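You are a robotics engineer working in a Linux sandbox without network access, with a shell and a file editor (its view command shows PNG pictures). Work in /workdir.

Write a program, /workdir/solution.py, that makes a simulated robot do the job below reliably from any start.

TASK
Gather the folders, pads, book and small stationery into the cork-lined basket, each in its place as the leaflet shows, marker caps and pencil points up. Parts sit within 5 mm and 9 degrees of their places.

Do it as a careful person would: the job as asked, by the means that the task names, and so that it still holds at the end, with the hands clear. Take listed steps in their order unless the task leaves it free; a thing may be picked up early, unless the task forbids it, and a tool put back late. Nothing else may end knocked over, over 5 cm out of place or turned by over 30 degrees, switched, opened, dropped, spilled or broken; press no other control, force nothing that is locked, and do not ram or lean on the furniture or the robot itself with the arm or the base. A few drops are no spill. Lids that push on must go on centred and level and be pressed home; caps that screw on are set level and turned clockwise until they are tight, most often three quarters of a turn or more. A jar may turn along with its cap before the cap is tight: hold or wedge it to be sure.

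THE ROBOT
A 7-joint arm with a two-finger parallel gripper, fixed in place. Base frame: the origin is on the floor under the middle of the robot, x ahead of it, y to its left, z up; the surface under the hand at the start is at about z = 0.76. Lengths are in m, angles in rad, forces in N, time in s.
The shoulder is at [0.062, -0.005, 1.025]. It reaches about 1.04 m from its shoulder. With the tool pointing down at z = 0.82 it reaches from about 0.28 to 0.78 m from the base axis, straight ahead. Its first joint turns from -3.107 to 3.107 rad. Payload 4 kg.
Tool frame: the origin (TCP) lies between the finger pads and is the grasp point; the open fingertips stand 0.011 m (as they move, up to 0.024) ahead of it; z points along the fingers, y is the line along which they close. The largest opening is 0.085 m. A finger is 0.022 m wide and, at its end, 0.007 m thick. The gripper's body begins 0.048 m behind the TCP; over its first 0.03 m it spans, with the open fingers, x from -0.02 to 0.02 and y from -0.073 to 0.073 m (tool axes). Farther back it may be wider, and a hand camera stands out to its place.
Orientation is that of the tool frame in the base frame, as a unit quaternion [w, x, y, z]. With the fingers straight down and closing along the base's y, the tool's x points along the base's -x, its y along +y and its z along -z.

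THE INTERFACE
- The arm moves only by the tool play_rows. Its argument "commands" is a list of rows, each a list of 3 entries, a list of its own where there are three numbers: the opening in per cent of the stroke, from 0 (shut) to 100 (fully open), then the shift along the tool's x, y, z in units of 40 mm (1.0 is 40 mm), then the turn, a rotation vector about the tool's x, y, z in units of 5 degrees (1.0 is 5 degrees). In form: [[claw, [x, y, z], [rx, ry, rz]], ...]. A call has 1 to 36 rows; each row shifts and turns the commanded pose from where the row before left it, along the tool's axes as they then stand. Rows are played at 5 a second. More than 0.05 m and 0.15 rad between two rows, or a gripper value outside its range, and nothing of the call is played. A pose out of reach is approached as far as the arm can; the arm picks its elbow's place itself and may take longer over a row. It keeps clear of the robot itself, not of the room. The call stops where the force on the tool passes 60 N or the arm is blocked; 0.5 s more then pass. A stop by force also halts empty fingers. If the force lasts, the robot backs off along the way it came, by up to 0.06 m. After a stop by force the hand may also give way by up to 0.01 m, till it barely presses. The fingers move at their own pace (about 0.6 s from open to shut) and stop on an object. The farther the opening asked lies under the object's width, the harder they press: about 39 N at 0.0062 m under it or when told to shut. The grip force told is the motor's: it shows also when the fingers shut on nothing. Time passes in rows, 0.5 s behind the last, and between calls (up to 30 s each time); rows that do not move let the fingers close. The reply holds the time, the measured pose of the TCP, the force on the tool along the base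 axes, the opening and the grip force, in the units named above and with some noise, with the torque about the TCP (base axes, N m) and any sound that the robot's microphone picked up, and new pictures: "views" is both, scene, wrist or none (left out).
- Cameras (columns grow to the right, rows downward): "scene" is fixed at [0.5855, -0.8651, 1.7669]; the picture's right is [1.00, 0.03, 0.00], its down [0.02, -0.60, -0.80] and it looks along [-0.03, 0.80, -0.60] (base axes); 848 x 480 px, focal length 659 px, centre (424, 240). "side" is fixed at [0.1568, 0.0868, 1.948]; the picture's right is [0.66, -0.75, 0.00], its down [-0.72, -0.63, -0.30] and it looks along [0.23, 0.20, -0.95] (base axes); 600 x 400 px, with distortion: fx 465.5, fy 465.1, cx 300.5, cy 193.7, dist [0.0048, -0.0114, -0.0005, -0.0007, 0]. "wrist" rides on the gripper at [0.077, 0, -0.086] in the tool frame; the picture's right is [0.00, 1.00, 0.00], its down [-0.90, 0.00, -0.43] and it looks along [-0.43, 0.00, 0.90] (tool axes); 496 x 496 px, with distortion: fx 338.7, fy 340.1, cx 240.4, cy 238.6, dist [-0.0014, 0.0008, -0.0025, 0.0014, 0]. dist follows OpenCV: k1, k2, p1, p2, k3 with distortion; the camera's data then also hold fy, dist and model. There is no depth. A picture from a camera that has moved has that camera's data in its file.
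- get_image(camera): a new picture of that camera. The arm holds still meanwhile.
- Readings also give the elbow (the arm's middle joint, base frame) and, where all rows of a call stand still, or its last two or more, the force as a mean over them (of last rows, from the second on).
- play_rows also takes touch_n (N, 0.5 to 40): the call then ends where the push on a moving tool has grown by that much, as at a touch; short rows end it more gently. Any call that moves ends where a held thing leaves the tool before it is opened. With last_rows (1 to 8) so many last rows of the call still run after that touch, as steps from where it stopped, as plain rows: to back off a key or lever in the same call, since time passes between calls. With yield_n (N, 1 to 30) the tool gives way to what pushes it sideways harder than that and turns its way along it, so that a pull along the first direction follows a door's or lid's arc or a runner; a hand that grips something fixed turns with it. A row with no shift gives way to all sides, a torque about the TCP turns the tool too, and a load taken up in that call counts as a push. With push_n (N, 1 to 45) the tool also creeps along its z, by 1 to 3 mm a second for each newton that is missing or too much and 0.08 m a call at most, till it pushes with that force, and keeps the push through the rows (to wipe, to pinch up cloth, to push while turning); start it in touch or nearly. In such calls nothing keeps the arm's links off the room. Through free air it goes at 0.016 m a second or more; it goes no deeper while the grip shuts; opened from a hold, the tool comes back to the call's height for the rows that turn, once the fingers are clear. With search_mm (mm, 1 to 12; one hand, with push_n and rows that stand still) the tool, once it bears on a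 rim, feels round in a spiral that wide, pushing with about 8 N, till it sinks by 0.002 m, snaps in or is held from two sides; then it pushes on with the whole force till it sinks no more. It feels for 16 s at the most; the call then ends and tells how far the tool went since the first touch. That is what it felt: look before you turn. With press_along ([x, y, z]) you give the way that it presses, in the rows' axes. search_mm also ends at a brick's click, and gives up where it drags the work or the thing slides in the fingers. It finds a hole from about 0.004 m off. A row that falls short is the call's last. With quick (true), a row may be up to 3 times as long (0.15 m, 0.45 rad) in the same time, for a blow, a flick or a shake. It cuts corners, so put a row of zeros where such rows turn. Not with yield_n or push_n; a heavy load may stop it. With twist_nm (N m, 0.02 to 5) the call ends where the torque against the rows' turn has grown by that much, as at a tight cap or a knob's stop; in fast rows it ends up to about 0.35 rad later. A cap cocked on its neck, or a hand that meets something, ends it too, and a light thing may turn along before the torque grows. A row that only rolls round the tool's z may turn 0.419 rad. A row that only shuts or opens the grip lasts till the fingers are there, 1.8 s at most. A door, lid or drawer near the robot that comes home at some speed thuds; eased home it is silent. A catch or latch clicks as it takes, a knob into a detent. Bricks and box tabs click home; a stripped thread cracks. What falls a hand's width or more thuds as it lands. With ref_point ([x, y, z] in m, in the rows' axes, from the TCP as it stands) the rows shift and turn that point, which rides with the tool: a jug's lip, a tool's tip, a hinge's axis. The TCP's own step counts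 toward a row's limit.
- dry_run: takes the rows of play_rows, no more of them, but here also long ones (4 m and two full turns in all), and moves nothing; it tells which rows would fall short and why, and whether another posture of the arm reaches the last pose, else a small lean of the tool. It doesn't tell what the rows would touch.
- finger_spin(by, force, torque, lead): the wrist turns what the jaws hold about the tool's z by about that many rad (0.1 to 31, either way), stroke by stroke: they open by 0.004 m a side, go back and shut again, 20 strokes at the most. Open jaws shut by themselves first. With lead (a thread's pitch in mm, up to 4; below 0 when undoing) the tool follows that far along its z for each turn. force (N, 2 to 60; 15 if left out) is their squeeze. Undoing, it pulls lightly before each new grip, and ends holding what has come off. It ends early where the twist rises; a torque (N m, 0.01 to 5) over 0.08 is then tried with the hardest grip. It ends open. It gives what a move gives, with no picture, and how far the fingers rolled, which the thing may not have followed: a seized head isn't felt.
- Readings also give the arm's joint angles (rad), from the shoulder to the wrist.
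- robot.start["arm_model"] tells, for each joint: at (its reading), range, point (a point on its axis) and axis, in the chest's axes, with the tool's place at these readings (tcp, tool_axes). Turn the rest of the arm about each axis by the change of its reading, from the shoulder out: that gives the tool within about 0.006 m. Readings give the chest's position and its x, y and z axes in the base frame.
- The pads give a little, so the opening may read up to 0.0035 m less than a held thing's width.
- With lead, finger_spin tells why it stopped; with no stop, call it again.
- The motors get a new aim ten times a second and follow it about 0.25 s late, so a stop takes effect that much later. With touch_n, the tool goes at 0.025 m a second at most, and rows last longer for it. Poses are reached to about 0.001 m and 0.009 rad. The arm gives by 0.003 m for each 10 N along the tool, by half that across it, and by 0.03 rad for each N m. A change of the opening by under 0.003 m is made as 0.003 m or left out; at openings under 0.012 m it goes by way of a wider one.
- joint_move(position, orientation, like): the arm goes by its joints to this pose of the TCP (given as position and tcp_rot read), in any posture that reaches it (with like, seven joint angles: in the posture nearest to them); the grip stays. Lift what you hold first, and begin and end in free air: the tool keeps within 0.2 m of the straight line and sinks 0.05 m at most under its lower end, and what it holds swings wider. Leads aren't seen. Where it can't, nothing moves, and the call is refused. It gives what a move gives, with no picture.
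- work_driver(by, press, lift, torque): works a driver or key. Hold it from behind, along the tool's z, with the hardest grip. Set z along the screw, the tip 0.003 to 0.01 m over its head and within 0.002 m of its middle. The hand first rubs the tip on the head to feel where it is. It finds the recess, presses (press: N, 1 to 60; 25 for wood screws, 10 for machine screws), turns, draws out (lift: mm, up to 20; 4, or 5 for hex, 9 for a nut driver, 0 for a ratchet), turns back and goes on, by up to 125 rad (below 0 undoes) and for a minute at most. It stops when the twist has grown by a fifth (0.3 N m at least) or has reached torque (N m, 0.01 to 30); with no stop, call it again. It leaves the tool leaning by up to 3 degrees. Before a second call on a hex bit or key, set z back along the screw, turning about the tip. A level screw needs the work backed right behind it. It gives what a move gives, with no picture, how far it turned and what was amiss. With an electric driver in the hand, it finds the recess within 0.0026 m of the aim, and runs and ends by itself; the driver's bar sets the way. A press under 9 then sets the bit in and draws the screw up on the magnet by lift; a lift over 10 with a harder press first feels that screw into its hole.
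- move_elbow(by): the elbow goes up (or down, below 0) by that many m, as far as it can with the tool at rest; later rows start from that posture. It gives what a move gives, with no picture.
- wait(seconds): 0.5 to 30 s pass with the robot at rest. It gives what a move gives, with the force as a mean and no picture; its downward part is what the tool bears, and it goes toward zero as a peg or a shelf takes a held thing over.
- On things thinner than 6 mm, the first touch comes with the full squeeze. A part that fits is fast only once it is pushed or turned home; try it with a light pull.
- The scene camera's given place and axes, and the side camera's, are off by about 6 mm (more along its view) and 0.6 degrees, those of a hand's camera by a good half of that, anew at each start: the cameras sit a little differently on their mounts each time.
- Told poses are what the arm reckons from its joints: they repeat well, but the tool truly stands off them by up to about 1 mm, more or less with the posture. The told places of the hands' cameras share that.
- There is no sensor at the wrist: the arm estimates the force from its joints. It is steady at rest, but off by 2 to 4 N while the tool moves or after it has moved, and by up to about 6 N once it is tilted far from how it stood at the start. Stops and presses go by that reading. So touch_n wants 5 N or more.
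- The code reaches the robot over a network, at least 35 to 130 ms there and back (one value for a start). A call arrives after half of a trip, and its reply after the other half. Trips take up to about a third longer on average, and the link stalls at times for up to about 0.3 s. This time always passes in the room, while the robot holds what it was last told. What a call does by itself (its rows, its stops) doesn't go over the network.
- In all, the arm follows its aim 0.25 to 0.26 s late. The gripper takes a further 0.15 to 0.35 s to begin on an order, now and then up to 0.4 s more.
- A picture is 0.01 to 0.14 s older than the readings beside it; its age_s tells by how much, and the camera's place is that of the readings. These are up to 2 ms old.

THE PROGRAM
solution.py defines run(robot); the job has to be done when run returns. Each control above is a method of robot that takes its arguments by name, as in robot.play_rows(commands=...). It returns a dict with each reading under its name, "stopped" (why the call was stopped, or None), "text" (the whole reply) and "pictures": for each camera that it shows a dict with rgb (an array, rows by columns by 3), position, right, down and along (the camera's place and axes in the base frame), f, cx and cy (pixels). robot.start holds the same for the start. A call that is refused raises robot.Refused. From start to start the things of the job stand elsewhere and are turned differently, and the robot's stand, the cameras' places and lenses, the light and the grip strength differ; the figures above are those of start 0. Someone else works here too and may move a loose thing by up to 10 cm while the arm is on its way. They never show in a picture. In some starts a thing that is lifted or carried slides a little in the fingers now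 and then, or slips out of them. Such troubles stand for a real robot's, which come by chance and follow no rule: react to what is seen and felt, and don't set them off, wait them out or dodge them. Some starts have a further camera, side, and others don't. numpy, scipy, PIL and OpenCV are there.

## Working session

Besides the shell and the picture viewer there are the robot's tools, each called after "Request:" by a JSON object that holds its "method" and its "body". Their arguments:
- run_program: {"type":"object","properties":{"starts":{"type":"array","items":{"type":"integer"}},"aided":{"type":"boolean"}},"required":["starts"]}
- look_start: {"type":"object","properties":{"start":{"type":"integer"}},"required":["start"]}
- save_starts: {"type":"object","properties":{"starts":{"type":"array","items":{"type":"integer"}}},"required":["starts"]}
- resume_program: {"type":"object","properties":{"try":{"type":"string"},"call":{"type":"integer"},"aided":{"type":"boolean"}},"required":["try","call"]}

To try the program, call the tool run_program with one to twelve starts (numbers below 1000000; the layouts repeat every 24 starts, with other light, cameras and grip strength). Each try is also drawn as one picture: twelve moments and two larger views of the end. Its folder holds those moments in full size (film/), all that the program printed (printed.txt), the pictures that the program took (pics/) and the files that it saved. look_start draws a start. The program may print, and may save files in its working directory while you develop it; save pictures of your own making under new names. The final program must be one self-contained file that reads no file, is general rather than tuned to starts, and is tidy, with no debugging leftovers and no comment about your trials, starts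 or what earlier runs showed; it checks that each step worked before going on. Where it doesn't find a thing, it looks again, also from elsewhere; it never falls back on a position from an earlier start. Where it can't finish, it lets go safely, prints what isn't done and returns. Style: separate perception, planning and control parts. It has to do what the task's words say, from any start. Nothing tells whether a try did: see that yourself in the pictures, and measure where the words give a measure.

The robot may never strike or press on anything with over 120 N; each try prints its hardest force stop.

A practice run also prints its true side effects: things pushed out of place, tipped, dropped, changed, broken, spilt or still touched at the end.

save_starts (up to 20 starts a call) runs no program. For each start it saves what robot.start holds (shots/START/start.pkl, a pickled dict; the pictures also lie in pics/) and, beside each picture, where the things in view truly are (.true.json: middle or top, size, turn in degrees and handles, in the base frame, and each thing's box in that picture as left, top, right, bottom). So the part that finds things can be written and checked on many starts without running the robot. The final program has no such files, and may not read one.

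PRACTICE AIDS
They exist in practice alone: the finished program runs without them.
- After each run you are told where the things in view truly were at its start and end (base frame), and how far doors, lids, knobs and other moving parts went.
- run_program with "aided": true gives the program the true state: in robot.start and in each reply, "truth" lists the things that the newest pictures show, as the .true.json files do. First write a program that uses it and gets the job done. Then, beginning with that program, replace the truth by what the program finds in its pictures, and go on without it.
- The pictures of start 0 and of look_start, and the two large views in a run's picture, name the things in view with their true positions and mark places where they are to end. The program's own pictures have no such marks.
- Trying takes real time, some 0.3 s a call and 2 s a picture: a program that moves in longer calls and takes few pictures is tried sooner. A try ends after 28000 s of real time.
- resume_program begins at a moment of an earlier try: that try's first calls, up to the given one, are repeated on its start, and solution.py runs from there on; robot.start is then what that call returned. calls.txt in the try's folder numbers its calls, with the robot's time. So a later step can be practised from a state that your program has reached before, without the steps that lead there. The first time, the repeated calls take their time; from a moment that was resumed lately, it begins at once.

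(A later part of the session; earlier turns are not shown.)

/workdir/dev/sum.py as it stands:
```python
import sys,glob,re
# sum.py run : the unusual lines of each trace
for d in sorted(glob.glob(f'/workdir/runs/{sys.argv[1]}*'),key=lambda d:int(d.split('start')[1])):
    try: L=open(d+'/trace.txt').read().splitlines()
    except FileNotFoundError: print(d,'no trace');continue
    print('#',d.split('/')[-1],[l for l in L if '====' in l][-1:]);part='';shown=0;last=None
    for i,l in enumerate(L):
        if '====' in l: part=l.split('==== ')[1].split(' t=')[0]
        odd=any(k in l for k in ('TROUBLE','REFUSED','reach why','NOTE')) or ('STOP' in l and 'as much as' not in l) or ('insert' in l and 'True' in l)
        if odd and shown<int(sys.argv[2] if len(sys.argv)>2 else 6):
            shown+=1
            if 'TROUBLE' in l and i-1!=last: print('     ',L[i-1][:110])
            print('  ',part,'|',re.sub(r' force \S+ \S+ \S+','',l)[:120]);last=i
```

```bash
cd /workdir && python3 dev/sum.py 011 2>&1 | head -150
```

```text
# 011_start0 [' 888 ==== end t=2036 wall 2283 cpu 96']
   manila folder |   45 insert aside 0.0 0.0 0.0 sunk 1.7 of 48.2 stopped True
   manila folder |   53 NOTE squared slide 3.8
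       108 near sup 0.45 n 115 d 0.1 18.0 -0.0 r 4.8 -0.0 -0.0
   yellow steno pad |  109 TROUBLE why it is not where it was
   red notebook |  195 NOTE nudge part red notebook met True at 1.5
   battery pack |  225 insert aside 0.0 0.0 0.0 sunk -0.3 of 28.2 stopped True
   battery pack |  228 insert aside 1.4 1.4 0.0 sunk -2.7 of 28.2 stopped True
# 011_start1 ['1057 ==== end t=2537 wall 2659 cpu 185']
   blue steno pad |  113 NOTE nudge part blue steno pad met True at -0.2
   blue steno pad |  128 NOTE nudge part blue steno pad met True at -0.3
   blue steno pad |  143 NOTE nudge part blue steno pad met True at -0.1
   blue steno pad |  158 NOTE nudge part blue steno pad met False at -0.3
   blue steno pad |  161 TROUBLE why it does not stay upright
   yellow steno pad |  193 NOTE nudge part blue steno pad met True at -0.3
# 011_start2 [' 980 ==== end t=2391 wall 2494 cpu 102']
        40 STOP call play_rows why stopped in row 13: the force on the tool changed by as much as was ask force -2.3
   manila folder |   41 TROUBLE why the way down was not free
   manila folder |   55 insert aside 0.0 0.0 0.0 sunk 13.3 of 48.2 stopped True
   manila folder |   63 NOTE squared slide 1.7
   blue steno pad |  121 NOTE nudge part blue steno pad met True at 0.8
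   blue steno pad |  136 NOTE nudge part blue steno pad met True at 0.7
   blue steno pad |  151 NOTE nudge part blue steno pad met True at 0.5
# 011_start3 ['1071 ==== end t=2399 wall 2575 cpu 137']
        72 track sup 0.68 n 102 d 0.2 12.8 -0.2 r 3.6 0.0 -0.1
   blue steno pad |   73 TROUBLE why it is not where it was
       105 track sup 0.67 n 109 d -0.3 14.4 -0.0 r 4.0 -0.0 0.0
   yellow steno pad |  106 TROUBLE why it is not where it was
       135 track sup 0.57 n 110 d 0.2 14.7 -0.1 r 4.2 0.0 0.0
   black notebook |  136 TROUBLE why it is not where it was
       179 track sup 0.57 n 116 d 0.5 20.8 -0.1 r 6.0 0.0 -0.2
   red notebook |  180 TROUBLE why it is not where it was
   battery pack |  234 REFUSED why it found no way there; nothing moved
       269 near sup 0.46 n 159 d -0.1 -32.5 -0.0 r -10.6 -0.0 -0.1
   book |  270 TROUBLE why it is not where it was
# 011_start4 ['1085 ==== end t=2549 wall 2622 cpu 122']
   blue steno pad |  116 NOTE nudge part blue steno pad met False at -1.2
   red notebook |  218 NOTE nudge part red notebook met False at -1.1
       567 inspect sup 0.31 n 111 part left pencil lean 10.2 -2.7 -0.0
   review |  567 TROUBLE why it is not seen in its pocket
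       577 inspect sup 0.43 n 110 part right pencil lean 1.9 0.5 -0.0
   review |  577 TROUBLE why it is not seen in its pocket
       595 left pencil sup 0.09 n 347 d 221.0 185.7 25.6 r 82.4 -14.0 -15.6
   left pencil |  595 TROUBLE why it was not found
       615 left pencil sup 0.10 n 293 d 116.2 193.1 38.8 r 89.3 3.2 3.2
   left pencil |  615 TROUBLE why it was not found
# 011_start5 ['1368 ==== end t=3030 wall 3114 cpu 178']
   black notebook |  128 STOP call play_rows why stopped in row 7: the held thing left the tool; the commanded pose is 
   black notebook |  128 TROUBLE why it slipped from the fingers
       278 inspect sup 0.32 n 109 part left pencil lean 3.4 -6.8 0.0
   left pencil |  278 TROUBLE why it is not seen in its pocket
       296 left pencil sup 0.08 n 311 d 125.2 197.6 39.4 r 82.7 16.5 18.4
   left pencil |  296 TROUBLE why it was not found
       316 left pencil sup 0.15 n 119 d 176.1 -102.2 -6.1 r 10.6 124.6 120.1
   left pencil |  316 TROUBLE why it was not found
       336 left pencil sup 0.09 n 121 d 179.0 -102.7 -9.8 r 10.6 122.7 121.7
   left pencil |  336 TROUBLE why it was not found
# 011_start6 ['1301 ==== end t=2854 wall 2997 cpu 157']
   payroll folder |   65 insert aside 0.0 0.0 0.0 sunk 41.2 of 48.2 stopped True
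   yellow steno pad |  128 NOTE nudge part yellow steno pad met True at 2.1
   yellow steno pad |  143 NOTE nudge part yellow steno pad met True at 2.0
   yellow steno pad |  158 NOTE nudge part yellow steno pad met True at 2.2
   yellow steno pad |  173 NOTE nudge part yellow steno pad met True at 2.1
   yellow steno pad |  176 TROUBLE why it does not stay upright
# 011_start7 [' 582 ==== end t=1477 wall 1766 cpu 84']
        71 track sup 0.56 n 119 d -2.3 15.0 -0.0 r 4.2 -0.0 -0.3
   blue steno pad |   72 TROUBLE why it is not where it was
       106 track sup 0.55 n 117 d -1.7 18.3 -0.0 r 5.0 -0.0 -0.3
   yellow steno pad |  107 TROUBLE why it is not where it was
       151 near sup 0.42 n 157 d -1.2 -15.8 -0.1 r -4.7 -0.0 -0.1
   black notebook |  152 TROUBLE why it is not where it was
       169 track sup 0.59 n 115 d -1.6 14.8 -0.2 r 4.3 -0.0 -0.0
   black notebook |  170 TROUBLE why it does not stay where it is seen
       219 near sup 0.47 n 131 d 0.3 14.7 -0.0 r 4.3 0.0 0.0
   red notebook |  220 TROUBLE why it is not where it was
   green marker |  393 insert aside 0.0 -0.0 0.0 sunk 35.3 of 38.2 stopped True
# 011_start8 ['1132 ==== end t=2393 wall 2648 cpu 182']
        55 inspect sup 0.77 n 151 part manila folder lean -0.0 -14.3 -0.0
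   manila folder |   55 TROUBLE why there is no way to set it upright
   red notebook |  242 NOTE nudge part red notebook met False at -0.6
   red notebook |  259 NOTE nudge part red notebook met True at -0.5
   red notebook |  275 NOTE nudge part red notebook met True at -0.2
   battery pack |  306 insert aside 0.0 0.0 0.0 sunk 21.0 of 28.2 stopped True
       315 track sup 0.58 n 87 d -0.0 14.6 -0.5 r 5.0 -0.0 -0.1
   book |  316 TROUBLE why it is not where it was
# 011_start9 [' 974 ==== end t=2207 wall 2434 cpu 133']
       142 near sup 0.50 n 122 d 0.1 17.5 -0.1 r 5.2 0.0 -0.1
   red notebook |  143 TROUBLE why it is not where it was
       503 inspect sup 0.31 n 114 part left pencil lean 1.1 0.8 -0.0
   review |  503 TROUBLE why it is not seen in its pocket
       512 inspect sup 0.34 n 110 part right pencil lean 7.9 -8.0 -0.0
   review |  512 TROUBLE why it is not seen in its pocket
       529 left pencil sup 0.03 n 273 d 105.9 151.3 53.0 r 86.2 30.6 30.5
   left pencil |  529 TROUBLE why it was not found
       548 left pencil sup 0.04 n 273 d 104.7 150.0 50.6 r 83.6 33.1 34.1
   left pencil |  548 TROUBLE why it was not found
       567 left pencil sup 0.05 n 271 d 107.3 154.2 48.5 r 83.6 31.0 32.2
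   left pencil |  567 TROUBLE why it was not found
# 011_start10 [' 844 ==== end t=1971 wall 2367 cpu 233']
   payroll folder |   84 NOTE nudge part payroll folder met True at 0.5
   payroll folder |   99 NOTE nudge part payroll folder met True at 0.6
   payroll folder |  114 NOTE nudge part payroll folder met True at 0.4
   payroll folder |  129 NOTE nudge part payroll folder met True at 0.2
   payroll folder |  132 TROUBLE why it does not stay upright
       132 ==== blue steno pad t=345 wall 435 cpu 14
   blue steno pad |  132 TROUBLE why there is no way to take it
# 011_start11 ['1086 ==== end t=2494 wall 2717 cpu 147']
   red notebook |  172 NOTE nudge part yellow steno pad met True at 0.1
   battery pack |  194 REFUSED why it found no way there; nothing moved
   battery pack |  204 insert aside 0.0 0.0 0.0 sunk 23.7 of 28.2 stopped True
   left pencil |  254 NOTE basket doubted
       371 near sup 0.10 n 89 d 6.9 5.9 -0.0 r 0.0 -0.0 -3.6
   yellow stapler |  372 TROUBLE why it is not where it was
   grey charger |  480 insert aside 0.0 0.0 0.0 sunk 2.3 of 12.2 stopped True
```

```bash
cd /workdir && cat dev/src/a_geometry.py dev/src/b_robot.py
```

```text
"""Fills the cork-lined basket with the stationery, step by step as its leaflet shows.

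Parts: geometry helpers, what is known of the things, perception, planning, control, the job.
Poses are 4x4 matrices in the base frame; lengths are in metres, angles in radians.
"""
import itertools
from dataclasses import dataclass, field, replace

import cv2
import numpy as np
from scipy.spatial import ConvexHull, Delaunay
from scipy.spatial.transform import Rotation

# ======================================================================================
# Geometry
# ======================================================================================

MM = 0.001
DEG = np.pi / 180
X, Y, Z = np.eye(3)


def unit(v):
    v = np.asarray(v, float)
    return v / np.maximum(np.linalg.norm(v, axis=-1, keepdims=True), 1e-12)


def rot(vector):
    """Rotation matrix of a rotation vector."""
    return cv2.Rodrigues(np.asarray(vector, float).reshape(3, 1))[0]


def rotvec(matrix):
    return Rotation.from_matrix(matrix[:3, :3]).as_rotvec()


def pose(position=(0, 0, 0), rotation=None):
    out = np.eye(4)
    out[:3, 3] = position
    if rotation is not None:
        out[:3, :3] = rotation
    return out


def turn(vector):
    return pose(rotation=rot(vector))


def upright(x, y, z, yaw):
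    return pose((x, y, z), rot(Z * yaw))


def twist(six):
    """Pose of a shift and a rotation vector."""
    return pose(six[:3], rot(six[3:6]))


def inverse(frame):
    return pose(-frame[:3, :3].T @ frame[:3, 3], frame[:3, :3].T)


def carry(frame, points):
    return np.asarray(points, float) @ frame[:3, :3].T + frame[:3, 3]


def shifted(frame, by):
    """The pose moved by a vector given in the base frame."""
    return pose(by) @ frame


def yaw_of(frame):
    return np.arctan2(frame[1, 0], frame[0, 0])


def wrap(angle):
    return (angle + np.pi) % (2 * np.pi) - np.pi


def gap(a, b):
    """Distance and angle between two poses."""
    return np.linalg.norm(a[:3, 3] - b[:3, 3]), np.linalg.norm(rotvec(a[:3, :3].T @ b[:3, :3]))


def between(a, b, share):
    step = rotvec(a[:3, :3].T @ b[:3, :3])
    return pose(a[:3, 3] + share * (b[:3, 3] - a[:3, 3]), a[:3, :3] @ rot(share * step))


def subdivide(a, b, length, angle):
    """Poses after a, up to b, no farther apart than the given length and angle."""
    distance, rotation = gap(a, b)
    count = max(1, int(np.ceil(max(distance / length, rotation / angle) - 1e-9)))
    return [between(a, b, (k + 1) / count) for k in range(count)]


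def box_corners(size, centre=(0, 0, 0)):
    return np.array(list(itertools.product((-0.5, 0.5), repeat=3))) * size + centre


@dataclass
class Box:
    frame: np.ndarray
    size: np.ndarray
    name: str = ""

    @staticmethod
    def spanning(x, y, z, name=""):
        """The box between the given limits along the three axes."""
        limits = np.sort(np.array([x, y, z], float), axis=1)
        return Box(pose(limits.mean(1)), limits[:, 1] - limits[:, 0], name)

    @staticmethod
    def bar(a, b, width, thickness, name=""):
        """A bar from a to b with its ends drawn out; the width lies along x where it can."""
        a, b = np.asarray(a, float), np.asarray(b, float)
        along = unit(b - a)
        across = unit(np.cross(along, X if abs(along[0]) < 0.9 else Y))
        axes = np.array([np.cross(across, along), across, along]).T
        return Box(pose((a + b) / 2, axes), np.array([width, thickness, np.linalg.norm(b - a) + thickness]), name)

    def at(self, frame):
        return Box(frame @ self.frame, self.size, self.name)

    def grown(self, by):
        return Box(self.frame, self.size + 2 * np.asarray(by), self.name)

    def corners(self):
        return carry(self.frame, box_corners(self.size))

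    def blocks(self, eye, points):
        """Which of the points the box hides from the eye."""
        back = inverse(self.frame)
        start = carry(back, eye)
        way = carry(back, points) - start
        way[np.abs(way) < 1e-12] = 1e-12
        a, b = (-self.size / 2 - start) / way, (self.size / 2 - start) / way
        enter, leave = np.minimum(a, b).max(-1), np.maximum(a, b).min(-1)
        return (enter < leave) & (enter < 1) & (leave > 0)


class Boxes:
    """Many boxes at once."""

    WIDE = 0.03  # wider gaps all read as this

    def __init__(self, boxes):
        self.frames = np.array([box.frame for box in boxes]).reshape(-1, 4, 4)
        self.halves = np.array([box.size for box in boxes]).reshape(-1, 3) / 2

    def lowest(self, frame):
        frames = frame @ self.frames
        return np.min(frames[:, 2, 3] - np.sum(np.abs(frames[:, 2, :3]) * self.halves, axis=1))

    def distances(self, points):
        """From each point to each box."""
        local = np.einsum("nmi,mij->nmj", points[:, None] - self.frames[:, :3, 3], self.frames[:, :3, :3])
        return np.linalg.norm(np.maximum(np.abs(local) - self.halves, 0), axis=2)

    def gap_to(self, others, frame=np.eye(4)):
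        """The narrowest gap between these boxes, put at a pose, and the others; overlaps are negative."""
        frames = frame @ self.frames
        i, j = np.nonzero(others.distances(frames[:, :3, 3]) - np.linalg.norm(self.halves, axis=1)[:, None] < self.WIDE)
        if not len(i):
            return self.WIDE
        mine, theirs = frames[i, :3, :3], others.frames[j, :3, :3]
        my_axes, their_axes = mine.transpose(0, 2, 1), theirs.transpose(0, 2, 1)
        crossed = np.cross(my_axes[:, :, None], their_axes[:, None, :]).reshape(-1, 9, 3)
        axes = unit(np.concatenate([my_axes, their_axes, crossed], axis=1))
        apart = np.abs(axes @ (frames[i, :3, 3:] - others.frames[j, :3, 3:]))
        apart -= np.abs(axes @ mine) @ self.halves[i][:, :, None] + np.abs(axes @ theirs) @ others.halves[j][:, :, None]
        apart[np.linalg.norm(axes, axis=2) < 0.5] = -np.inf
        return min(apart.max(1).min(), self.WIDE)


# ======================================================================================
# The robot's shape and kinematics
# ======================================================================================

FULL_OPENING = 0.0853
CAMERA_MOUNT = pose((0.077, 0, -0.086), rot(Y * -25.46 * DEG) @ rot(Z * 90 * DEG))
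TOOL_DOWN = np.diag([1.0, -1.0, -1.0])  # fingers down, the camera towards +x
MAST = [
    Box.spanning((-0.092, -0.028), (0.128, 0.192), (0.7, 1.55), "mast"),
    Box.spanning((-0.13, 0.04), (0.06, 0.26), (1.52, 1.72), "head"),
]


def fingertip(opening):
    """How far the fingertips stand ahead of the TCP; they swing on links."""
    return np.sqrt(0.0575**2 - (opening / 2 - 0.0057) ** 2) - 0.033


def hand_boxes(opening):
    """The gripper, its cameras and the wrist, in the tool frame."""
    tip, half = fingertip(opening), opening / 2
    swing = np.arcsin(0.037 / 0.0575) - np.arcsin((half - 0.0057) / 0.0575) - 0.12
    boxes = []
    for side in (-1, 1):
        knuckle = np.array([0, side * (half + 0.0255), tip - 0.051])
        crank = np.array([0, side * (0.0306 + 0.0317 * np.cos(swing)), -0.0835 + 0.0317 * np.sin(swing)])
        root = np.array([0, side * (half + 0.0075), tip - 0.0445])
        boxes += [
            Box.spanning((-0.011, 0.011), (side * half, side * (half + 0.0075)), (tip - 0.038, tip), "pad"),
            Box.bar((0, side * (half + 0.005), tip - 0.024), root + Y * side * 0.002, 0.022, 0.01, "finger"),
            Box.bar((0, side * (half + 0.009), tip - 0.031), knuckle, 0.027, 0.011, "finger"),
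            Box.bar(knuckle, crank, 0.027, 0.013, "finger"),
            Box.bar((0, side * 0.0306, -0.0835), crank, 0.02, 0.014, "finger"),
            Box.bar((0, side * 0.0132, -0.0775), root, 0.039, 0.012, "finger"),
        ]
    return boxes + [
        Box.spanning((-0.031, 0.031), (-0.0425, 0.0425), (-0.11, -0.0635), "palm"),
        Box.spanning((-0.058, -0.03), (-0.021, 0.021), (-0.125, -0.075), "plug"),
        Box.spanning((0.062, 0.105), (-0.016, 0.016), (-0.122, -0.079), "camera"),
        Box.spanning((0.03, 0.07), (-0.008, 0.008), (-0.135, -0.098), "camera"),
        Box.spanning((0.03, 0.084), (-0.05, 0.05), (-0.175, -0.136), "camera"),
        Box.spanning((-0.04, 0.04), (-0.04, 0.04), (-0.22, -0.1), "wrist"),
        Box.spanning((-0.05, 0.05), (-0.05, 0.05), (-0.355, -0.22), "wrist"),
    ]


class Kinematics:
    """The arm as turns about its joints' axes; the spare freedom keeps the elbow up."""

    LIMIT_MARGIN = 0.06
    LINK_RADIUS = 0.055
    MAST_MARGIN = 0.03
    STRAIGHTEST_ELBOW = 0.2
    HAND_LENGTH = 0.31

    def __init__(self, start):
        model = start["arm_model"]
        chest = pose(start["chest position"], np.array(start["chest axes"]).T)
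        self.zero = np.array(model["at"])
        self.axes = unit(model["axis"]) @ chest[:3, :3].T
        self.points = carry(chest, model["point"])
        self.tool = chest @ pose(model["tcp"], Rotation.from_matrix(np.array(model["tool_axes"]).T).as_matrix())
        self.low, self.high = (np.array(model["range"]) + [self.LIMIT_MARGIN, -self.LIMIT_MARGIN]).T
        self.low[3] = self.STRAIGHTEST_ELBOW
        self.shoulder = self.points[1]
        self.mast = Boxes(MAST)

    def chain(self, joints):
        """The tool's pose, and a point on each joint's axis with that axis."""
        rotation, shift = np.eye(3), np.zeros(3)
        points, axes = np.empty((7, 3)), np.empty((7, 3))
        for k, change in enumerate(joints - self.zero):
            points[k], axes[k] = rotation @ self.points[k] + shift, rotation @ self.axes[k]
            rotation = rotation @ rot(self.axes[k] * change)
            shift = points[k] - rotation @ self.points[k]
        return pose(shift, rotation) @ self.tool, points, axes

    def forward(self, joints):
        return self.chain(joints)[0]

    def _wrist(self, tool):
        return tool[:3, 3] - self.HAND_LENGTH * tool[:3, 2] - self.shoulder

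    def stretch(self, tool):
        """How far the wrist is from the shoulder."""
        return np.linalg.norm(self._wrist(tool))

    def posture(self, target):
        """Joint angles for a pose with the elbow up, or else swung a little aside; None if out of reach."""
        if not 0.2 < self.stretch(target) < 0.74:
            return None
        found = []
        for swivel in (0, 0.45, -0.45, 0.9, -0.9):
            joints = self._converge(target, self._first_guess(target, swivel))
            if joints is not None:
                joints[6] = wrap(joints[6])
                found.append((self.strain(joints), tuple(joints)))
                if min(found)[0] < 0.5:
                    break
        return np.array(min(found)[1]) if found and np.isfinite(min(found)[0]) else None

    def strain(self, joints):
        """A cost that grows towards the joints' limits and towards the robot's mast."""
        room = np.minimum(joints - self.low, self.high - joints) / 0.25
        room = np.r_[room, (self.clearance(joints, self.mast) - self.MAST_MARGIN) / 0.02]
        return np.inf if room.min() < 0 else np.sum(np.maximum(0, 1 - room)) * 3 + abs(joints[2])

    def solve(self, target, seed):
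        """Joint angles for a pose near to the seed; None if out of reach."""
        joints = self._converge(target, np.array(seed, float))
        return joints if joints is not None and np.isfinite(self.strain(joints)) else None

    def _converge(self, target, joints):
        for _ in range(40):
            tool, points, axes = self.chain(joints)
            spin = cv2.Rodrigues(target[:3, :3] @ tool[:3, :3].T)[0].ravel()
            error = np.r_[target[:3, 3] - tool[:3, 3], 0.3 * spin]
            if np.abs(error).max() < 2e-4:
                return joints
            jacobian = np.vstack([np.cross(axes, tool[:3, 3] - points).T, 0.3 * axes.T])
            jacobian[:, 2] = 0
            step = jacobian.T @ np.linalg.solve(jacobian @ jacobian.T + 1e-4 * np.eye(6), error)
            joints = joints + step * min(1, 0.5 / np.abs(step).max())
        return None

    def _first_guess(self, target, swivel):
        """Puts the wrist in its place, then turns its three joints, the first of them as little as can be."""
        wrist = self._wrist(target)
        joints = np.array([np.arctan2(wrist[1], wrist[0]), 0.4, swivel, 1.5, 0, 0, 0])
        for _ in range(8):
            _, points, axes = self.chain(joints)
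            jacobian = np.cross(axes, points[5] - points).T[:, [0, 1, 3]]
            step = np.linalg.lstsq(jacobian, self.shoulder + wrist - points[5], rcond=1e-3)[0]
            joints[[0, 1, 3]] += np.clip(step, -0.5, 0.5)
        tool, _, axes = self.chain(joints)
        frame = np.array([np.cross(axes[5], axes[4]), axes[5], axes[4]]).T
        change = frame.T @ target[:3, :3] @ tool[:3, :3].T @ frame
        first, bend, last = Rotation.from_matrix(change).as_euler("ZYZ")
        if abs(first) > np.pi / 2:
            first, bend, last = wrap(first + np.pi), -bend, wrap(last + np.pi)
        joints[4:] = first, bend, last * np.sign(axes[6] @ axes[4])
        return joints

    def clearance(self, joints, obstacles):
        """The gap between obstacles and the links from the middle of the upper arm to the wrist."""
        shoulder, elbow, wrist = self.chain(joints)[1][[1, 3, 5]]
        links = np.vstack([np.linspace((shoulder + elbow) / 2, elbow, 5), np.linspace(elbow, wrist, 8)])
        return obstacles.distances(links).min() - self.LINK_RADIUS
```

```bash
cd /workdir && cat dev/src/c1_shapes.py dev/src/c2_things.py
```

```text
# ======================================================================================
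# Shapes and colours
# ======================================================================================


@dataclass
class Colour:
    hue: tuple
    saturation: tuple
    value: tuple

    def likeness(self, hsv):
        def band(x, limits, softness):
            return np.clip(1 + np.minimum(x - limits[0], limits[1] - x) / softness, 0, 1)

        middle = np.mean(self.hue)
        hue = (hsv[..., 0] - middle + 180) % 360 - 180 + middle
        return band(hue, self.hue, 6) * band(hsv[..., 1], self.saturation, 0.1) * band(hsv[..., 2], self.value, 0.1)


COLOURS = {
    "red": Colour((-12, 8), (0.52, 1), (0.2, 2)),
    "orange": Colour((22, 31), (0.7, 1), (0.5, 2)),
    "bright orange": Colour((22, 31), (0.68, 1), (0.8, 2)),
    "manila": Colour((38, 47), (0.45, 0.75), (0.25, 2)),
    "yellow": Colour((46, 58), (0.64, 1), (0.2, 2)),
    "green": Colour((115, 150), (0.35, 1), (0.2, 2)),
    "teal": Colour((158, 186), (0.42, 1), (0.15, 2)),
    "sky": Colour((198, 213), (0.5, 1), (0.18, 2)),
    "blue": Colour((213, 232), (0.47, 0.85), (0.26, 2)),
    "purple": Colour((275, 315), (0.35, 1), (0.1, 0.8)),
    "pink": Colour((320, 355), (0.24, 0.48), (0.4, 2)),
    "eraser": Colour((-2, 12), (0.36, 0.56), (0.5, 2)),
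    "wood": Colour((33, 44), (0.3, 0.5), (0.6, 2)),
    "white": Colour((0, 360), (0, 0.22), (0.55, 2)),
    "paper": Colour((0, 360), (0, 0.16), (0.42, 2)),
    "card": Colour((50, 170), (0, 0.36), (0.3, 2)),
    "grey": Colour((0, 360), (0, 0.15), (0.3, 0.8)),
    "black": Colour((0, 360), (0, 1), (0, 0.17)),
}
CORK_RGB = np.array([172.0, 132.0, 83.0])
RELIEF = "relief"  # in place of a colour: brighter than what lies beside it


@dataclass
class Outline:
    """Points on edges, with the edge's direction, the way out of the thing and the colour inside."""

    points: np.ndarray
    tangents: np.ndarray
    normals: np.ndarray
    colours: np.ndarray

    @staticmethod
    def joined(outlines):
        return Outline(*(np.concatenate(column) for column in zip(*(vars(o).values() for o in outlines))))

    def only(self, chosen):
        return Outline(*(column[chosen] for column in vars(self).values()))

    def at(self, frame):
        axes = frame[:3, :3].T
        return Outline(carry(frame, self.points), self.tangents @ axes, self.normals @ axes, self.colours)


class Piece:
    """A convex piece of one colour, given by its corners in millimetres."""

    def __init__(self, colour, corners):
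        hull = ConvexHull(np.asarray(corners, float) * MM)
        self.colour = colour
        self.corners = hull.points[hull.vertices]
        self.planes = hull.equations
        edges = [
            (face, other, *np.delete(hull.simplices[face], k))
            for face, neighbours in enumerate(hull.neighbors)
            for k, other in enumerate(neighbours)
            if face < other and self.planes[face, :3] @ self.planes[other, :3] < 1 - 1e-9
        ]
        self.faces, self.ends = np.array(edges)[:, :2], hull.points[np.array(edges)[:, 2:]]

    def silhouette(self, eye, spacing):
        facing = self.planes[:, :3] @ eye + self.planes[:, 3] > 0
        ends = self.ends[facing[self.faces[:, 0]] != facing[self.faces[:, 1]]]
        counts = np.maximum(1, np.round(np.linalg.norm(ends[:, 1] - ends[:, 0], axis=1) / spacing)).astype(int)
        shares = np.concatenate([(np.arange(n) + 0.5) / n for n in counts])[:, None]
        a, b = np.repeat(ends, counts, axis=0).transpose(1, 0, 2)
        normals = unit(np.cross(b - a, a - eye))
        normals *= np.sign(np.sum(normals * (a - self.corners.mean(0)), axis=1))[:, None]
        return Outline(a + shares * (b - a), unit(b - a), normals, np.full(len(a), self.colour, object))

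    def crossed(self, eye, points, reach):
        """Which rays from the eye meet the piece within the given share of the way to their point."""
        rate = (points - eye) @ self.planes[:, :3].T
        rate[np.abs(rate) < 1e-12] = 1e-12
        share = -(self.planes[:, :3] @ eye + self.planes[:, 3]) / rate
        enter, leave = np.where(rate < 0, share, 0).max(1), np.where(rate > 0, share, np.inf).min(1)
        return (enter < leave) & (enter < reach)


def block(colour, x, y, z, bevel=0.0):
    """A block between limits; a single number is a width about the middle."""
    limits = np.array([(-side / 2, side / 2) if np.isscalar(side) else side for side in (x, y, z)], float)
    size = limits[:, 1] - limits[:, 0]
    return Piece(colour, np.vstack([box_corners(size - 2 * bevel * (1 - axis), limits.mean(1)) for axis in np.eye(3)]))


def rod(colour, *rings):
    """A round piece along z, by the height and diameter of its rings."""
    angles = np.arange(16) * np.pi / 8
    return Piece(colour, [(d / 2 * np.cos(a), d / 2 * np.sin(a), z) for z, d in rings for a in angles])


class Shape:
    """How a thing looks: convex pieces in its own frame."""

    def __init__(self, *pieces):
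        self.pieces = pieces

    def outline(self, eye, spacing):
        parts = []
        for piece in self.pieces:
            outline = piece.silhouette(eye, spacing)
            beside = outline.points + 0.3 * MM * outline.normals
            hidden = np.zeros(len(beside), bool)
            for other in self.pieces:
                if other is not piece:
                    hidden |= other.crossed(eye, beside, np.inf if other.colour == piece.colour else 0.99)
            parts.append(outline.only(~hidden))
        return Outline.joined(parts)


class Assembly:
    """Shapes that keep their places to each other."""

    def __init__(self, members):
        self.members = list(members)

    def outline(self, eye, spacing):
        return Outline.joined(shape.outline(carry(inverse(at), eye), spacing).at(at) for shape, at in self.members)


class Pattern:
    """Flat rectangles and circles, darker inside than the surface round them, or the other way round."""

    def __init__(self, rectangles, circles=(), borders=()):
        self.rectangles, self.circles, self.borders = list(rectangles), list(circles), list(borders)

    def outline(self, eye, spacing):
        points, normals = [], []
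        for sign, (*centre, width, height) in [(-1, r) for r in self.rectangles] + [(1, r) for r in self.borders]:
            for along, across, length, breadth in ((X, Y, width, height), (Y, X, height, width)):
                count = max(2, int(length / spacing))
                for side, share in itertools.product((-1, 1), np.linspace(-1, 1, count)):
                    points.append(np.r_[centre, 0] + along * share * (length / 2 - 3 * MM) + across * side * breadth / 2)
                    normals.append(sign * side * across)
        for *centre, diameter in self.circles:
            for angle in np.arange(12) * np.pi / 6:
                normals.append(-np.array([np.cos(angle), np.sin(angle), 0]))
                points.append(np.r_[centre, 0] - normals[-1] * diameter / 2)
        normals = np.array(normals)
        return Outline(np.array(points), np.cross(normals, Z), normals, np.full(len(normals), RELIEF, object))


# ======================================================================================
# The things of the job
# ======================================================================================

TABLE = 0.76
CORK_TOP = TABLE + 0.0565
CORK = np.array([0, 0, 332.1, 241.6]) * MM


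@dataclass(eq=False)
class Part:
    """A thing that goes into the basket.

    Its frame has the origin under its foot, x along its width, y away from its front and z up, as it stands
    in the basket. The basket's frame lies in the middle of the cork's top: x to the right, y to the back.
    """

    name: str
    size: np.ndarray
    shape: Shape
    mouth: np.ndarray  # middle, then width and breadth, or diameter
    depth: float
    kind: str
    home: np.ndarray = None  # where it stands in the rack or lies on the pen rest
    turns: int = 1  # in how many turns about z it looks the same
    bodies: list = field(default_factory=list)

    def __post_init__(self):
        self.size, self.mouth, self.depth = np.array(self.size) * MM, np.array(self.mouth) * MM, self.depth * MM
        self.bodies = self.bodies or [Box(pose(Z * self.size[2] / 2), self.size)]
        for body in self.bodies:
            body.name = self.name

    @property
    def seat(self):
        return pose((*self.mouth[:2], -self.depth))

    @property
    def middle(self):
        return Z * self.size[2] / 2

    @property
    def holder(self):
        return {"flat": "rack", "pack": "rack", "pen": "pen rest"}.get(self.kind)


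def in_rack(x, y, lean=0.0):
    return pose(np.array([x, y, 5]) * MM, rot(X * -lean * DEG))


def on_rest(place, length, height):
    """Pens lie side by side along the rest's y, pointing along its x."""
    return pose(np.array([-length / 2, place, height]) * MM, rot(Y * 90 * DEG))


def folder(name, colour, v, y):
    shape = Shape(block(colour, 305, 6, (0, 225)))
    return Part(name, (305, 6, 225), shape, (0, v, 311.5, 9), 48.5, "flat", in_rack(0, y, 2))


def pad(name, colour, size, mouth, home, depth=48.5):
    width, thickness, height = size
    top = block("white", width, thickness, (height - 0.2, height))
    cover = block(colour, width, (-thickness / 2 - 0.1, -thickness / 2), (0, height - 0.1))
    return Part(name, size, Shape(top, cover), mouth, depth, "flat", in_rack(*home))


def marker(colour, u, place):
    shape = Shape(rod(colour, (0, 12), (2.5, 15), (12, 16.2)), rod("white", (12, 16.2), (96.3, 16.2)),
                  rod(colour, (96.3, 16.4), (130, 16.4), (134, 15), (136, 12)))
    return Part(f"{colour} marker", (16, 16, 136), shape, (u, -45.8, 18.9), 38.5, "pen", on_rest(place, 136, 23), 0)


def pencil(name, u, place):
    shape = Shape(rod("eraser", (0, 5), (1, 6), (5, 6)), rod("green", (18.3, 7), (156.5, 7)),
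                  rod("wood", (156.5, 6.6), (170, 1.6)))
    return Part(name, (7.4, 7.4, 175), shape, (u, -7.8, 10.9), 43.5, "pen", on_rest(place, 175, 19), 0)


def stapler(colour, length, u, width):
    end = length / 2
    profile = [(-end, 11, 0), (-end, 11, 4), (end - 3, 11, 0), (end - 3, 11, 4), (1 - end, 8.2, 19.5),
               (-0.69 * end, 10.9, 22.5), (0.22 * end, 7.5, 28.5), (0.81 * end, 6.1, 29.8), (end - 0.5, 6.9, 24),
               (end - 7.3, 11, 23.5), (end, 6.2, 14.6)]
    shape = Shape(Piece(colour, [(x, side * y, z) for x, y, z in profile for side in (-1, 1)]))
    return Part(f"{colour} stapler", (length, 22, 29), shape, (u, -50.6, width, 26.3), 9.5, "small")


def charger(colour, u):
    shape = Shape(block(colour, 37.8, 23.6, (0, 42.5), bevel=1.7))
    bodies = [Box.spanning((-0.019, 0.019), (-0.012, 0.012), (0, 0.042)),
              Box.spanning((-0.012, 0.012), (-0.002, 0.002), (0.042, 0.061))]
    return Part(f"{colour} charger", (38, 24, 42), shape, (u, -94.7, 42.1, 28.1), 14.5, "small", turns=2, bodies=bodies)


def battery_pack():
    shape = Shape(block("card", 75, (7.5, 8.3), (0, 110), bevel=0.3))
    bodies = [Box.spanning((-0.0375, 0.0375), (0.0075, 0.0085), (0, 0.11)),
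              Box.spanning((-0.031, 0.031), (-0.0085, 0.0075), (0, 0.055))]
    return Part("battery pack", (75, 17, 110), shape, (12.1, -6.8, 79.8, 20.7), 28.5, "pack", in_rack(-90, -130),
                bodies=bodies)


def glue_stick():
    shape = Shape(rod("black", (0, 20.6), (11.4, 20.6)), rod("orange", (11.4, 21.3), (84.5, 21.3), (85.5, 19.3)))
    return Part("glue stick", (21, 21, 85.5), shape, (135.1, -91.8, 23.8), 28.5, "small", turns=0)


STEPS = [  # in the leaflet's order
    folder("manila folder", "manila", 103.2, -4),
    folder("payroll folder", "teal", 78.2, 38),
    pad("blue steno pad", "sky", (146, 8, 214), (80, 52.2, 151.6, 11.5), (-80, -87.5)),
    pad("yellow steno pad", "yellow", (146, 8, 214), (-80, 52.2, 151.6, 11.5), (80, -46)),
    pad("black notebook", "black", (142, 8, 195), (80, 25.2, 147.7, 11.6), (-80, -46)),
    pad("red notebook", "red", (142, 8, 195), (-80, 25.2, 147.7, 11.6), (79.3, -88.3)),
    battery_pack(),
    pad("book", "purple", (110, 16, 175), (-97.9, -6.8, 115.7, 19.7), (59.5, -129.7), 43.5),
    pencil("left pencil", 98.1, 40),
    pencil("right pencil", 138.1, -40),
    marker("red", 68.1, 0),
    marker("green", 105.1, -80),
    marker("blue", 142.1, 80),
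    stapler("yellow", 66, -7.8, 71.2),
    stapler("red", 92, -107.7, 97.3),
    charger("teal", -79.8),
    charger("grey", -134.8),
    glue_stick(),
    Part("pink cube", (45, 45, 41.6), Shape(block("pink", 45, 45, (0, 41.6))), (66.1, -88.7, 49, 49), 14.5, "small", turns=4),
    Part("staple box", (60, 20, 38), Shape(block("blue", 60, 20, (0, 38))), (-11.8, -94.6, 64.2, 24), 14.5, "small",
         turns=2),
]


def pockets(parts, borders=()):
    return Pattern(*([part.mouth for part in parts if len(part.mouth) == n] for n in (4, 3)), borders)


BASKET = pockets(STEPS, [CORK])
RACKED = [part for part in STEPS if part.kind in ("flat", "pack")]
PENS = [part for part in STEPS if part.kind == "pen"]
LEAFLET_LEAN = turn(X * -30 * DEG)
LEAFLET = Assembly([(Shape(block("paper", 420, (0, 1), (0, 300))), LEAFLET_LEAN)])


def solid(name, x, y, z):
    return Box.spanning(*np.array([x, y, z]) * MM, name)


FIXTURES = {
    "basket": [solid("cork", (-178, 178), (-133, 133), (-56, 0))]
    + [solid("rim", (-181, 181), (side * 123, side * 136), (-56, 4)) for side in (-1, 1)]
    + [solid("rim", (side * 168, side * 181), (-136, 136), (-56, 4)) for side in (-1, 1)],
    "rack": [solid("rack", (-168, 168), (-157, 67), (0, 35))],
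    "pen rest": [solid("pen rest", (-46, 46), (-102, 102), (0, 6))]
    + [solid("rail", (side * 36, side * 45), (-102, 102), (0, 24)) for side in (-1, 1)],
    "leaflet": [solid("leaflet", (-215, 215), (-5, 10), (0, 305)).at(LEAFLET_LEAN),
                solid("leaflet", (-215, 215), (150, 260), (0, 250))],
}
```

```bash
cd /workdir && cat dev/src/d1_views.py dev/src/d2_fits.py
```

```text
# ======================================================================================
# Perception: pictures, outlines and fits
# ======================================================================================


class View:
    """One picture of the wrist camera, with what the hand hides in it."""

    def __init__(self, picture, opening, mount_error=np.eye(4), gains=(1, 1, 1)):
        axes = np.array([picture["right"], picture["down"], picture["along"]]).T
        self.told = pose(picture["position"], Rotation.from_matrix(axes).as_matrix())
        self.tool = self.told @ inverse(CAMERA_MOUNT)
        self.focal = np.array([picture["f"], picture.get("fy", picture["f"])])
        self.centre = np.array([picture["cx"], picture["cy"]])
        self.distortion = np.array(picture.get("dist", np.zeros(5)), float)
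        self.raw = np.asarray(picture["rgb"], np.float32)
        self.opening = opening
        self.adjust(mount_error, gains)

    def adjust(self, mount_error, gains):
        """Takes in what is known of the camera's mount and of its colour cast."""
        self.frame = self.told @ mount_error
        self.eye = self.frame[:3, 3]
        self.rgb = self.raw * np.float32(gains)
        self.maps = {}
        self.free = np.zeros(self.raw.shape[:2], np.uint8)
        self.free[3:-3, 3:-3] = 1
        self.leave_out(hand_boxes(self.opening)[:13])

    def leave_out(self, boxes):
        """Disregards what lies behind boxes that are given in the tool frame."""
        for box in boxes:
            corners = self.project(box.grown(1.2 * MM).at(self.tool).corners())
            cv2.fillConvexPoly(self.free, cv2.convexHull(np.round(corners).astype(np.int32)), 0)

    def project(self, points):
        """Pixels of points; those behind the camera fall far outside."""
        local = carry(inverse(self.frame), points)
        depth = np.maximum(local[..., 2], 0.1 * np.hypot(local[..., 0], local[..., 1]) + 1e-9)
        x, y = local[..., 0] / depth, local[..., 1] / depth
        square = x * x + y * y
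        k1, k2, p1, p2 = np.multiply.outer(self.distortion[:4], square < 2)
        gain = 1 + square * (k1 + square * k2)
        bent = np.stack([x * gain + 2 * p1 * x * y + p2 * (square + 2 * x * x),
                         y * gain + 2 * p2 * x * y + p1 * (square + 2 * y * y)], axis=-1)
        return bent * self.focal + self.centre

    def rays(self, pixels):
        """Rays of pixels in the camera's frame, at unit depth."""
        matrix = np.array([[self.focal[0], 0, self.centre[0]], [0, self.focal[1], self.centre[1]], [0, 0, 1]])
        flat = cv2.undistortPoints(np.reshape(pixels, (-1, 1, 2)).astype(float), matrix, self.distortion)
        return np.c_[flat.reshape(-1, 2), np.ones(len(flat))]

    def sample(self, image, pixels, smooth=cv2.INTER_LINEAR):
        """An image's values at pixels (an array of rows of them); zero outside."""
        pixels = np.asarray(pixels, np.float32)
        return cv2.remap(image, pixels[..., 0], pixels[..., 1], smooth)

    def shows(self, pixels):
        return self.sample(self.free, pixels[None], cv2.INTER_NEAREST)[0] > 0

    def likeness(self, colour):
        """How well each pixel agrees with a colour, from 0 to 1."""
        if colour == RELIEF and colour not in self.maps:
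            light = np.log(cv2.GaussianBlur(self.rgb, (0, 0), 0.8).sum(2) + 40)
            self.maps[colour] = np.clip((light - cv2.GaussianBlur(light, (0, 0), 10)) / 0.15, -1, 1)
        if colour not in self.maps:
            if "hsv" not in self.maps:
                self.maps["hsv"] = cv2.cvtColor(cv2.GaussianBlur(self.rgb, (0, 0), 0.7) / 255, cv2.COLOR_RGB2HSV)
            self.maps[colour] = COLOURS[colour].likeness(self.maps["hsv"]).astype(np.float32)
        return self.maps[colour]


@dataclass
class Sighting:
    """Edges of a shape as one view shows them: for each point, the line that it must lie on."""

    view: View
    points: np.ndarray
    lines: np.ndarray
    weights: np.ndarray
    expected: int

    def misses(self, frame, camera=None):
        """How far, in pixels, the points lie off their lines when the shape is at that pose."""
        local = carry(inverse(self.view.frame if camera is None else camera) @ frame, self.points)
        return self.view.focal[0] * np.sum(self.lines * local, axis=1) / local[:, 2]


def visible_outline(view, shape, frame, hiders):
    eye = carry(inverse(frame), view.eye)
    spacing = np.clip(5 * np.linalg.norm(eye - Z * 0.05) / view.focal[0], 2 * MM, 6 * MM)
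    outline = shape.outline(eye, spacing)
    seen = outline.at(frame)
    pixels = view.project(seen.points)
    share = np.linalg.norm(view.project(seen.points + spacing * seen.tangents) - pixels, axis=1) / 3.5
    keep = view.shows(pixels) & (np.diff(np.floor(np.r_[0, np.cumsum(np.minimum(share, 1))] + 0.5)) > 0)
    for box in hiders:
        keep &= ~box.blocks(view.eye, seen.points + 1 * MM * seen.normals)
    return outline.only(keep)


def find_edges(view, shape, frame, reach, hiders=(), leniency=0.0):
    """Searches across the shape's outline, up to so many pixels, for where the picture has its edges.

    The leniency is what an edge counts that has not the expected colour inside.
    """
    outline = visible_outline(view, shape, frame, hiders)
    if len(outline.points) < 3:
        return Sighting(view, np.zeros((0, 3)), np.zeros((0, 3)), np.zeros(0), 0)
    seen = outline.at(frame)
    pixels = view.project(seen.points)
    along = unit(view.project(seen.points + 1e-4 * seen.tangents) - pixels)
    across = np.c_[along[:, 1], -along[:, 0]]
    across *= np.sign(np.sum((view.project(seen.points + 1e-4 * seen.normals) - pixels) * across, axis=1))[:, None]

    steps = np.arange(-np.ceil(reach) - 3, np.ceil(reach) + 3.01, 0.5)
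    track = pixels[:, None] + across[:, None] * steps[:, None]
    profile = np.mean([view.sample(view.rgb, track + k * along[:, None], cv2.INTER_CUBIC) for k in (-1, 0, 1)], axis=0)
    fall = profile[:, 4:-6] - profile[:, 6:-4]
    change = np.linalg.norm(fall, axis=2)
    fitting = np.ones((len(pixels), len(steps) - 12))
    for colour in set(outline.colours):
        rows = outline.colours == colour
        if colour == RELIEF:
            change[rows] = np.maximum(fall[rows].sum(2), 0) / np.sqrt(3)
        else:
            like = view.sample(view.likeness(colour), track[rows])
            inside = np.maximum(np.maximum(like[:, 1:-11], like[:, 3:-9]), like[:, 5:-7])
            fitting[rows] = np.maximum(inside, leniency) * (1 - 0.7 * np.minimum(like[:, 9:-3], like[:, 11:-1]))
    before, here, after = change[:, :-2], change[:, 1:-1], change[:, 2:]
    offsets = steps[6:-6] + 0.25 * (before - after) / np.minimum(before - 2 * here + after, -1e-6)
    clear = view.sample(view.free, track[:, 6:-6], cv2.INTER_NEAREST) > 0
    merit = ((here >= before) & (here > after) & (here > 5) & clear) * fitting * here / (here + 10)
    best = np.arange(len(pixels)), np.argmax(merit * np.exp(-0.4 * (steps[6:-6] / reach) ** 2), axis=1)
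    good = merit[best] > 0.1
    if not good.any():
        return Sighting(view, np.zeros((0, 3)), np.zeros((0, 3)), np.zeros(0), len(good))
    found = (pixels + across * offsets[best][:, None])[good]
    lines = np.cross(view.rays(found), view.rays(found + along[good]))
    lines /= np.linalg.norm(lines[:, :2], axis=1, keepdims=True)
    return Sighting(view, outline.points[good], lines, np.minimum(2 * merit[best][good], 1), len(good))


@dataclass
class Fit:
    frame: np.ndarray
    support: float  # the share of the outline in sight that lies on edges of the picture
    count: int  # how many points of the outline were in sight

    def holds(self, support=0.55, count=15):
        return self.support >= support and self.count >= count


def solve_robustly(misses, weights, freedom, tolerance, step):
    """Gauss-Newton on pixel misses, against a prior of zero with the given spreads."""
    freedom = np.asarray(freedom, float)
    weights = weights * min(1, 60 / max(weights.sum(), 1)) / 0.5**2
    for round_ in range(6):
        now = misses(step)
        slopes = np.array([misses(step + 1e-6 * axis) - now for axis in np.eye(len(step))]).T / 1e-6
        trust = weights / (1 + (now / (tolerance * max(1, 3 - round_))) ** 2) ** 2
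        normal = slopes.T @ (slopes * trust[:, None]) + np.diag(freedom**-2)
        step = step - np.linalg.solve(normal, slopes.T @ (trust * now) + step / freedom**2)
    return step


def fit_shape(shape, guess, views, freedom, hiders=(), reaches=(8, 4, 2), pivot=np.eye(4), leniency=0.0):
    """Moves a shape from its guessed pose until its outline lies on the edges of the views.

    The freedom gives the spreads of shift and turn along the axes of the pivot, a pose in the shape's frame.
    """
    frame, back = guess, inverse(pivot)
    for reach in reaches:
        sightings = [find_edges(view, shape, frame, reach, hiders, leniency) for view in views]
        offset = back @ inverse(guess) @ frame @ pivot
        start = np.r_[offset[:3, 3], rotvec(offset)]

        def misses(step):
            return np.concatenate([s.misses(guess @ pivot @ twist(step) @ back) for s in sightings])

        weights = np.concatenate([s.weights for s in sightings])
        step = solve_robustly(misses, weights, freedom, max(0.7, reach / 4), start)
        frame = guess @ pivot @ twist(step) @ back
    count = sum(s.expected for s in sightings)
    return Fit(frame, np.sum(weights * np.exp(-0.5 * (misses(step) / 1.0) ** 2)) / max(count, 1), count)


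def scan(views, marks, centre, reach, yaws, step=3 * MM, keep=3):
    """The best upright poses, within reach of a centre, for marks: (colour, weight, points in the thing's frame)."""
    radius = max(np.linalg.norm(points[:, :2], axis=1).max() for _, _, points in marks)
    cells, border = int(reach / step), int(radius / step) + 2
    ticks = np.arange(-cells - border, cells + border + 1) * step
    grid = np.stack(np.meshgrid(centre[0] + ticks, centre[1] + ticks, indexing="ij"), axis=-1)
    layers = {}

    def layer(colour, level):
        if (colour, level) not in layers:
            points = np.dstack([grid, np.full(grid.shape[:2], centre[2] + level * 4 * MM)])
            total, seen = 0, 0
            for view in views:
                pixels = view.project(points)
                free = view.sample(view.free, pixels, cv2.INTER_NEAREST).astype(np.float32)
                total, seen = total + free * view.sample(view.likeness(colour), pixels), seen + free
            layers[colour, level] = total / (seen + 0.3)
        return layers[colour, level]

    size = 2 * cells + 1
    scores = np.zeros((len(yaws), size, size), np.float32)
    for score, yaw in zip(scores, yaws):
        for colour, weight, points in marks:
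            places = np.round(points @ rot(Z * yaw).T / [step, step, 4 * MM]).astype(int) + [border, border, 0]
            part = np.zeros_like(score)
            for i, j, level in places:
                part += layer(colour, level)[i:i + size, j:j + size]
            score += weight / len(points) * part
    best = []
    for _ in range(keep):
        k, i, j = np.unravel_index(np.argmax(scores), scores.shape)
        best.append((float(scores[k, i, j]), upright(*grid[i + border, j + border], centre[2], yaws[k])))
        alike = np.abs(wrap(np.asarray(yaws) - yaws[k])) < 30 * DEG
        scores[alike, max(0, i - 4):i + 5, max(0, j - 4):j + 5] = -np.inf
    return best
```

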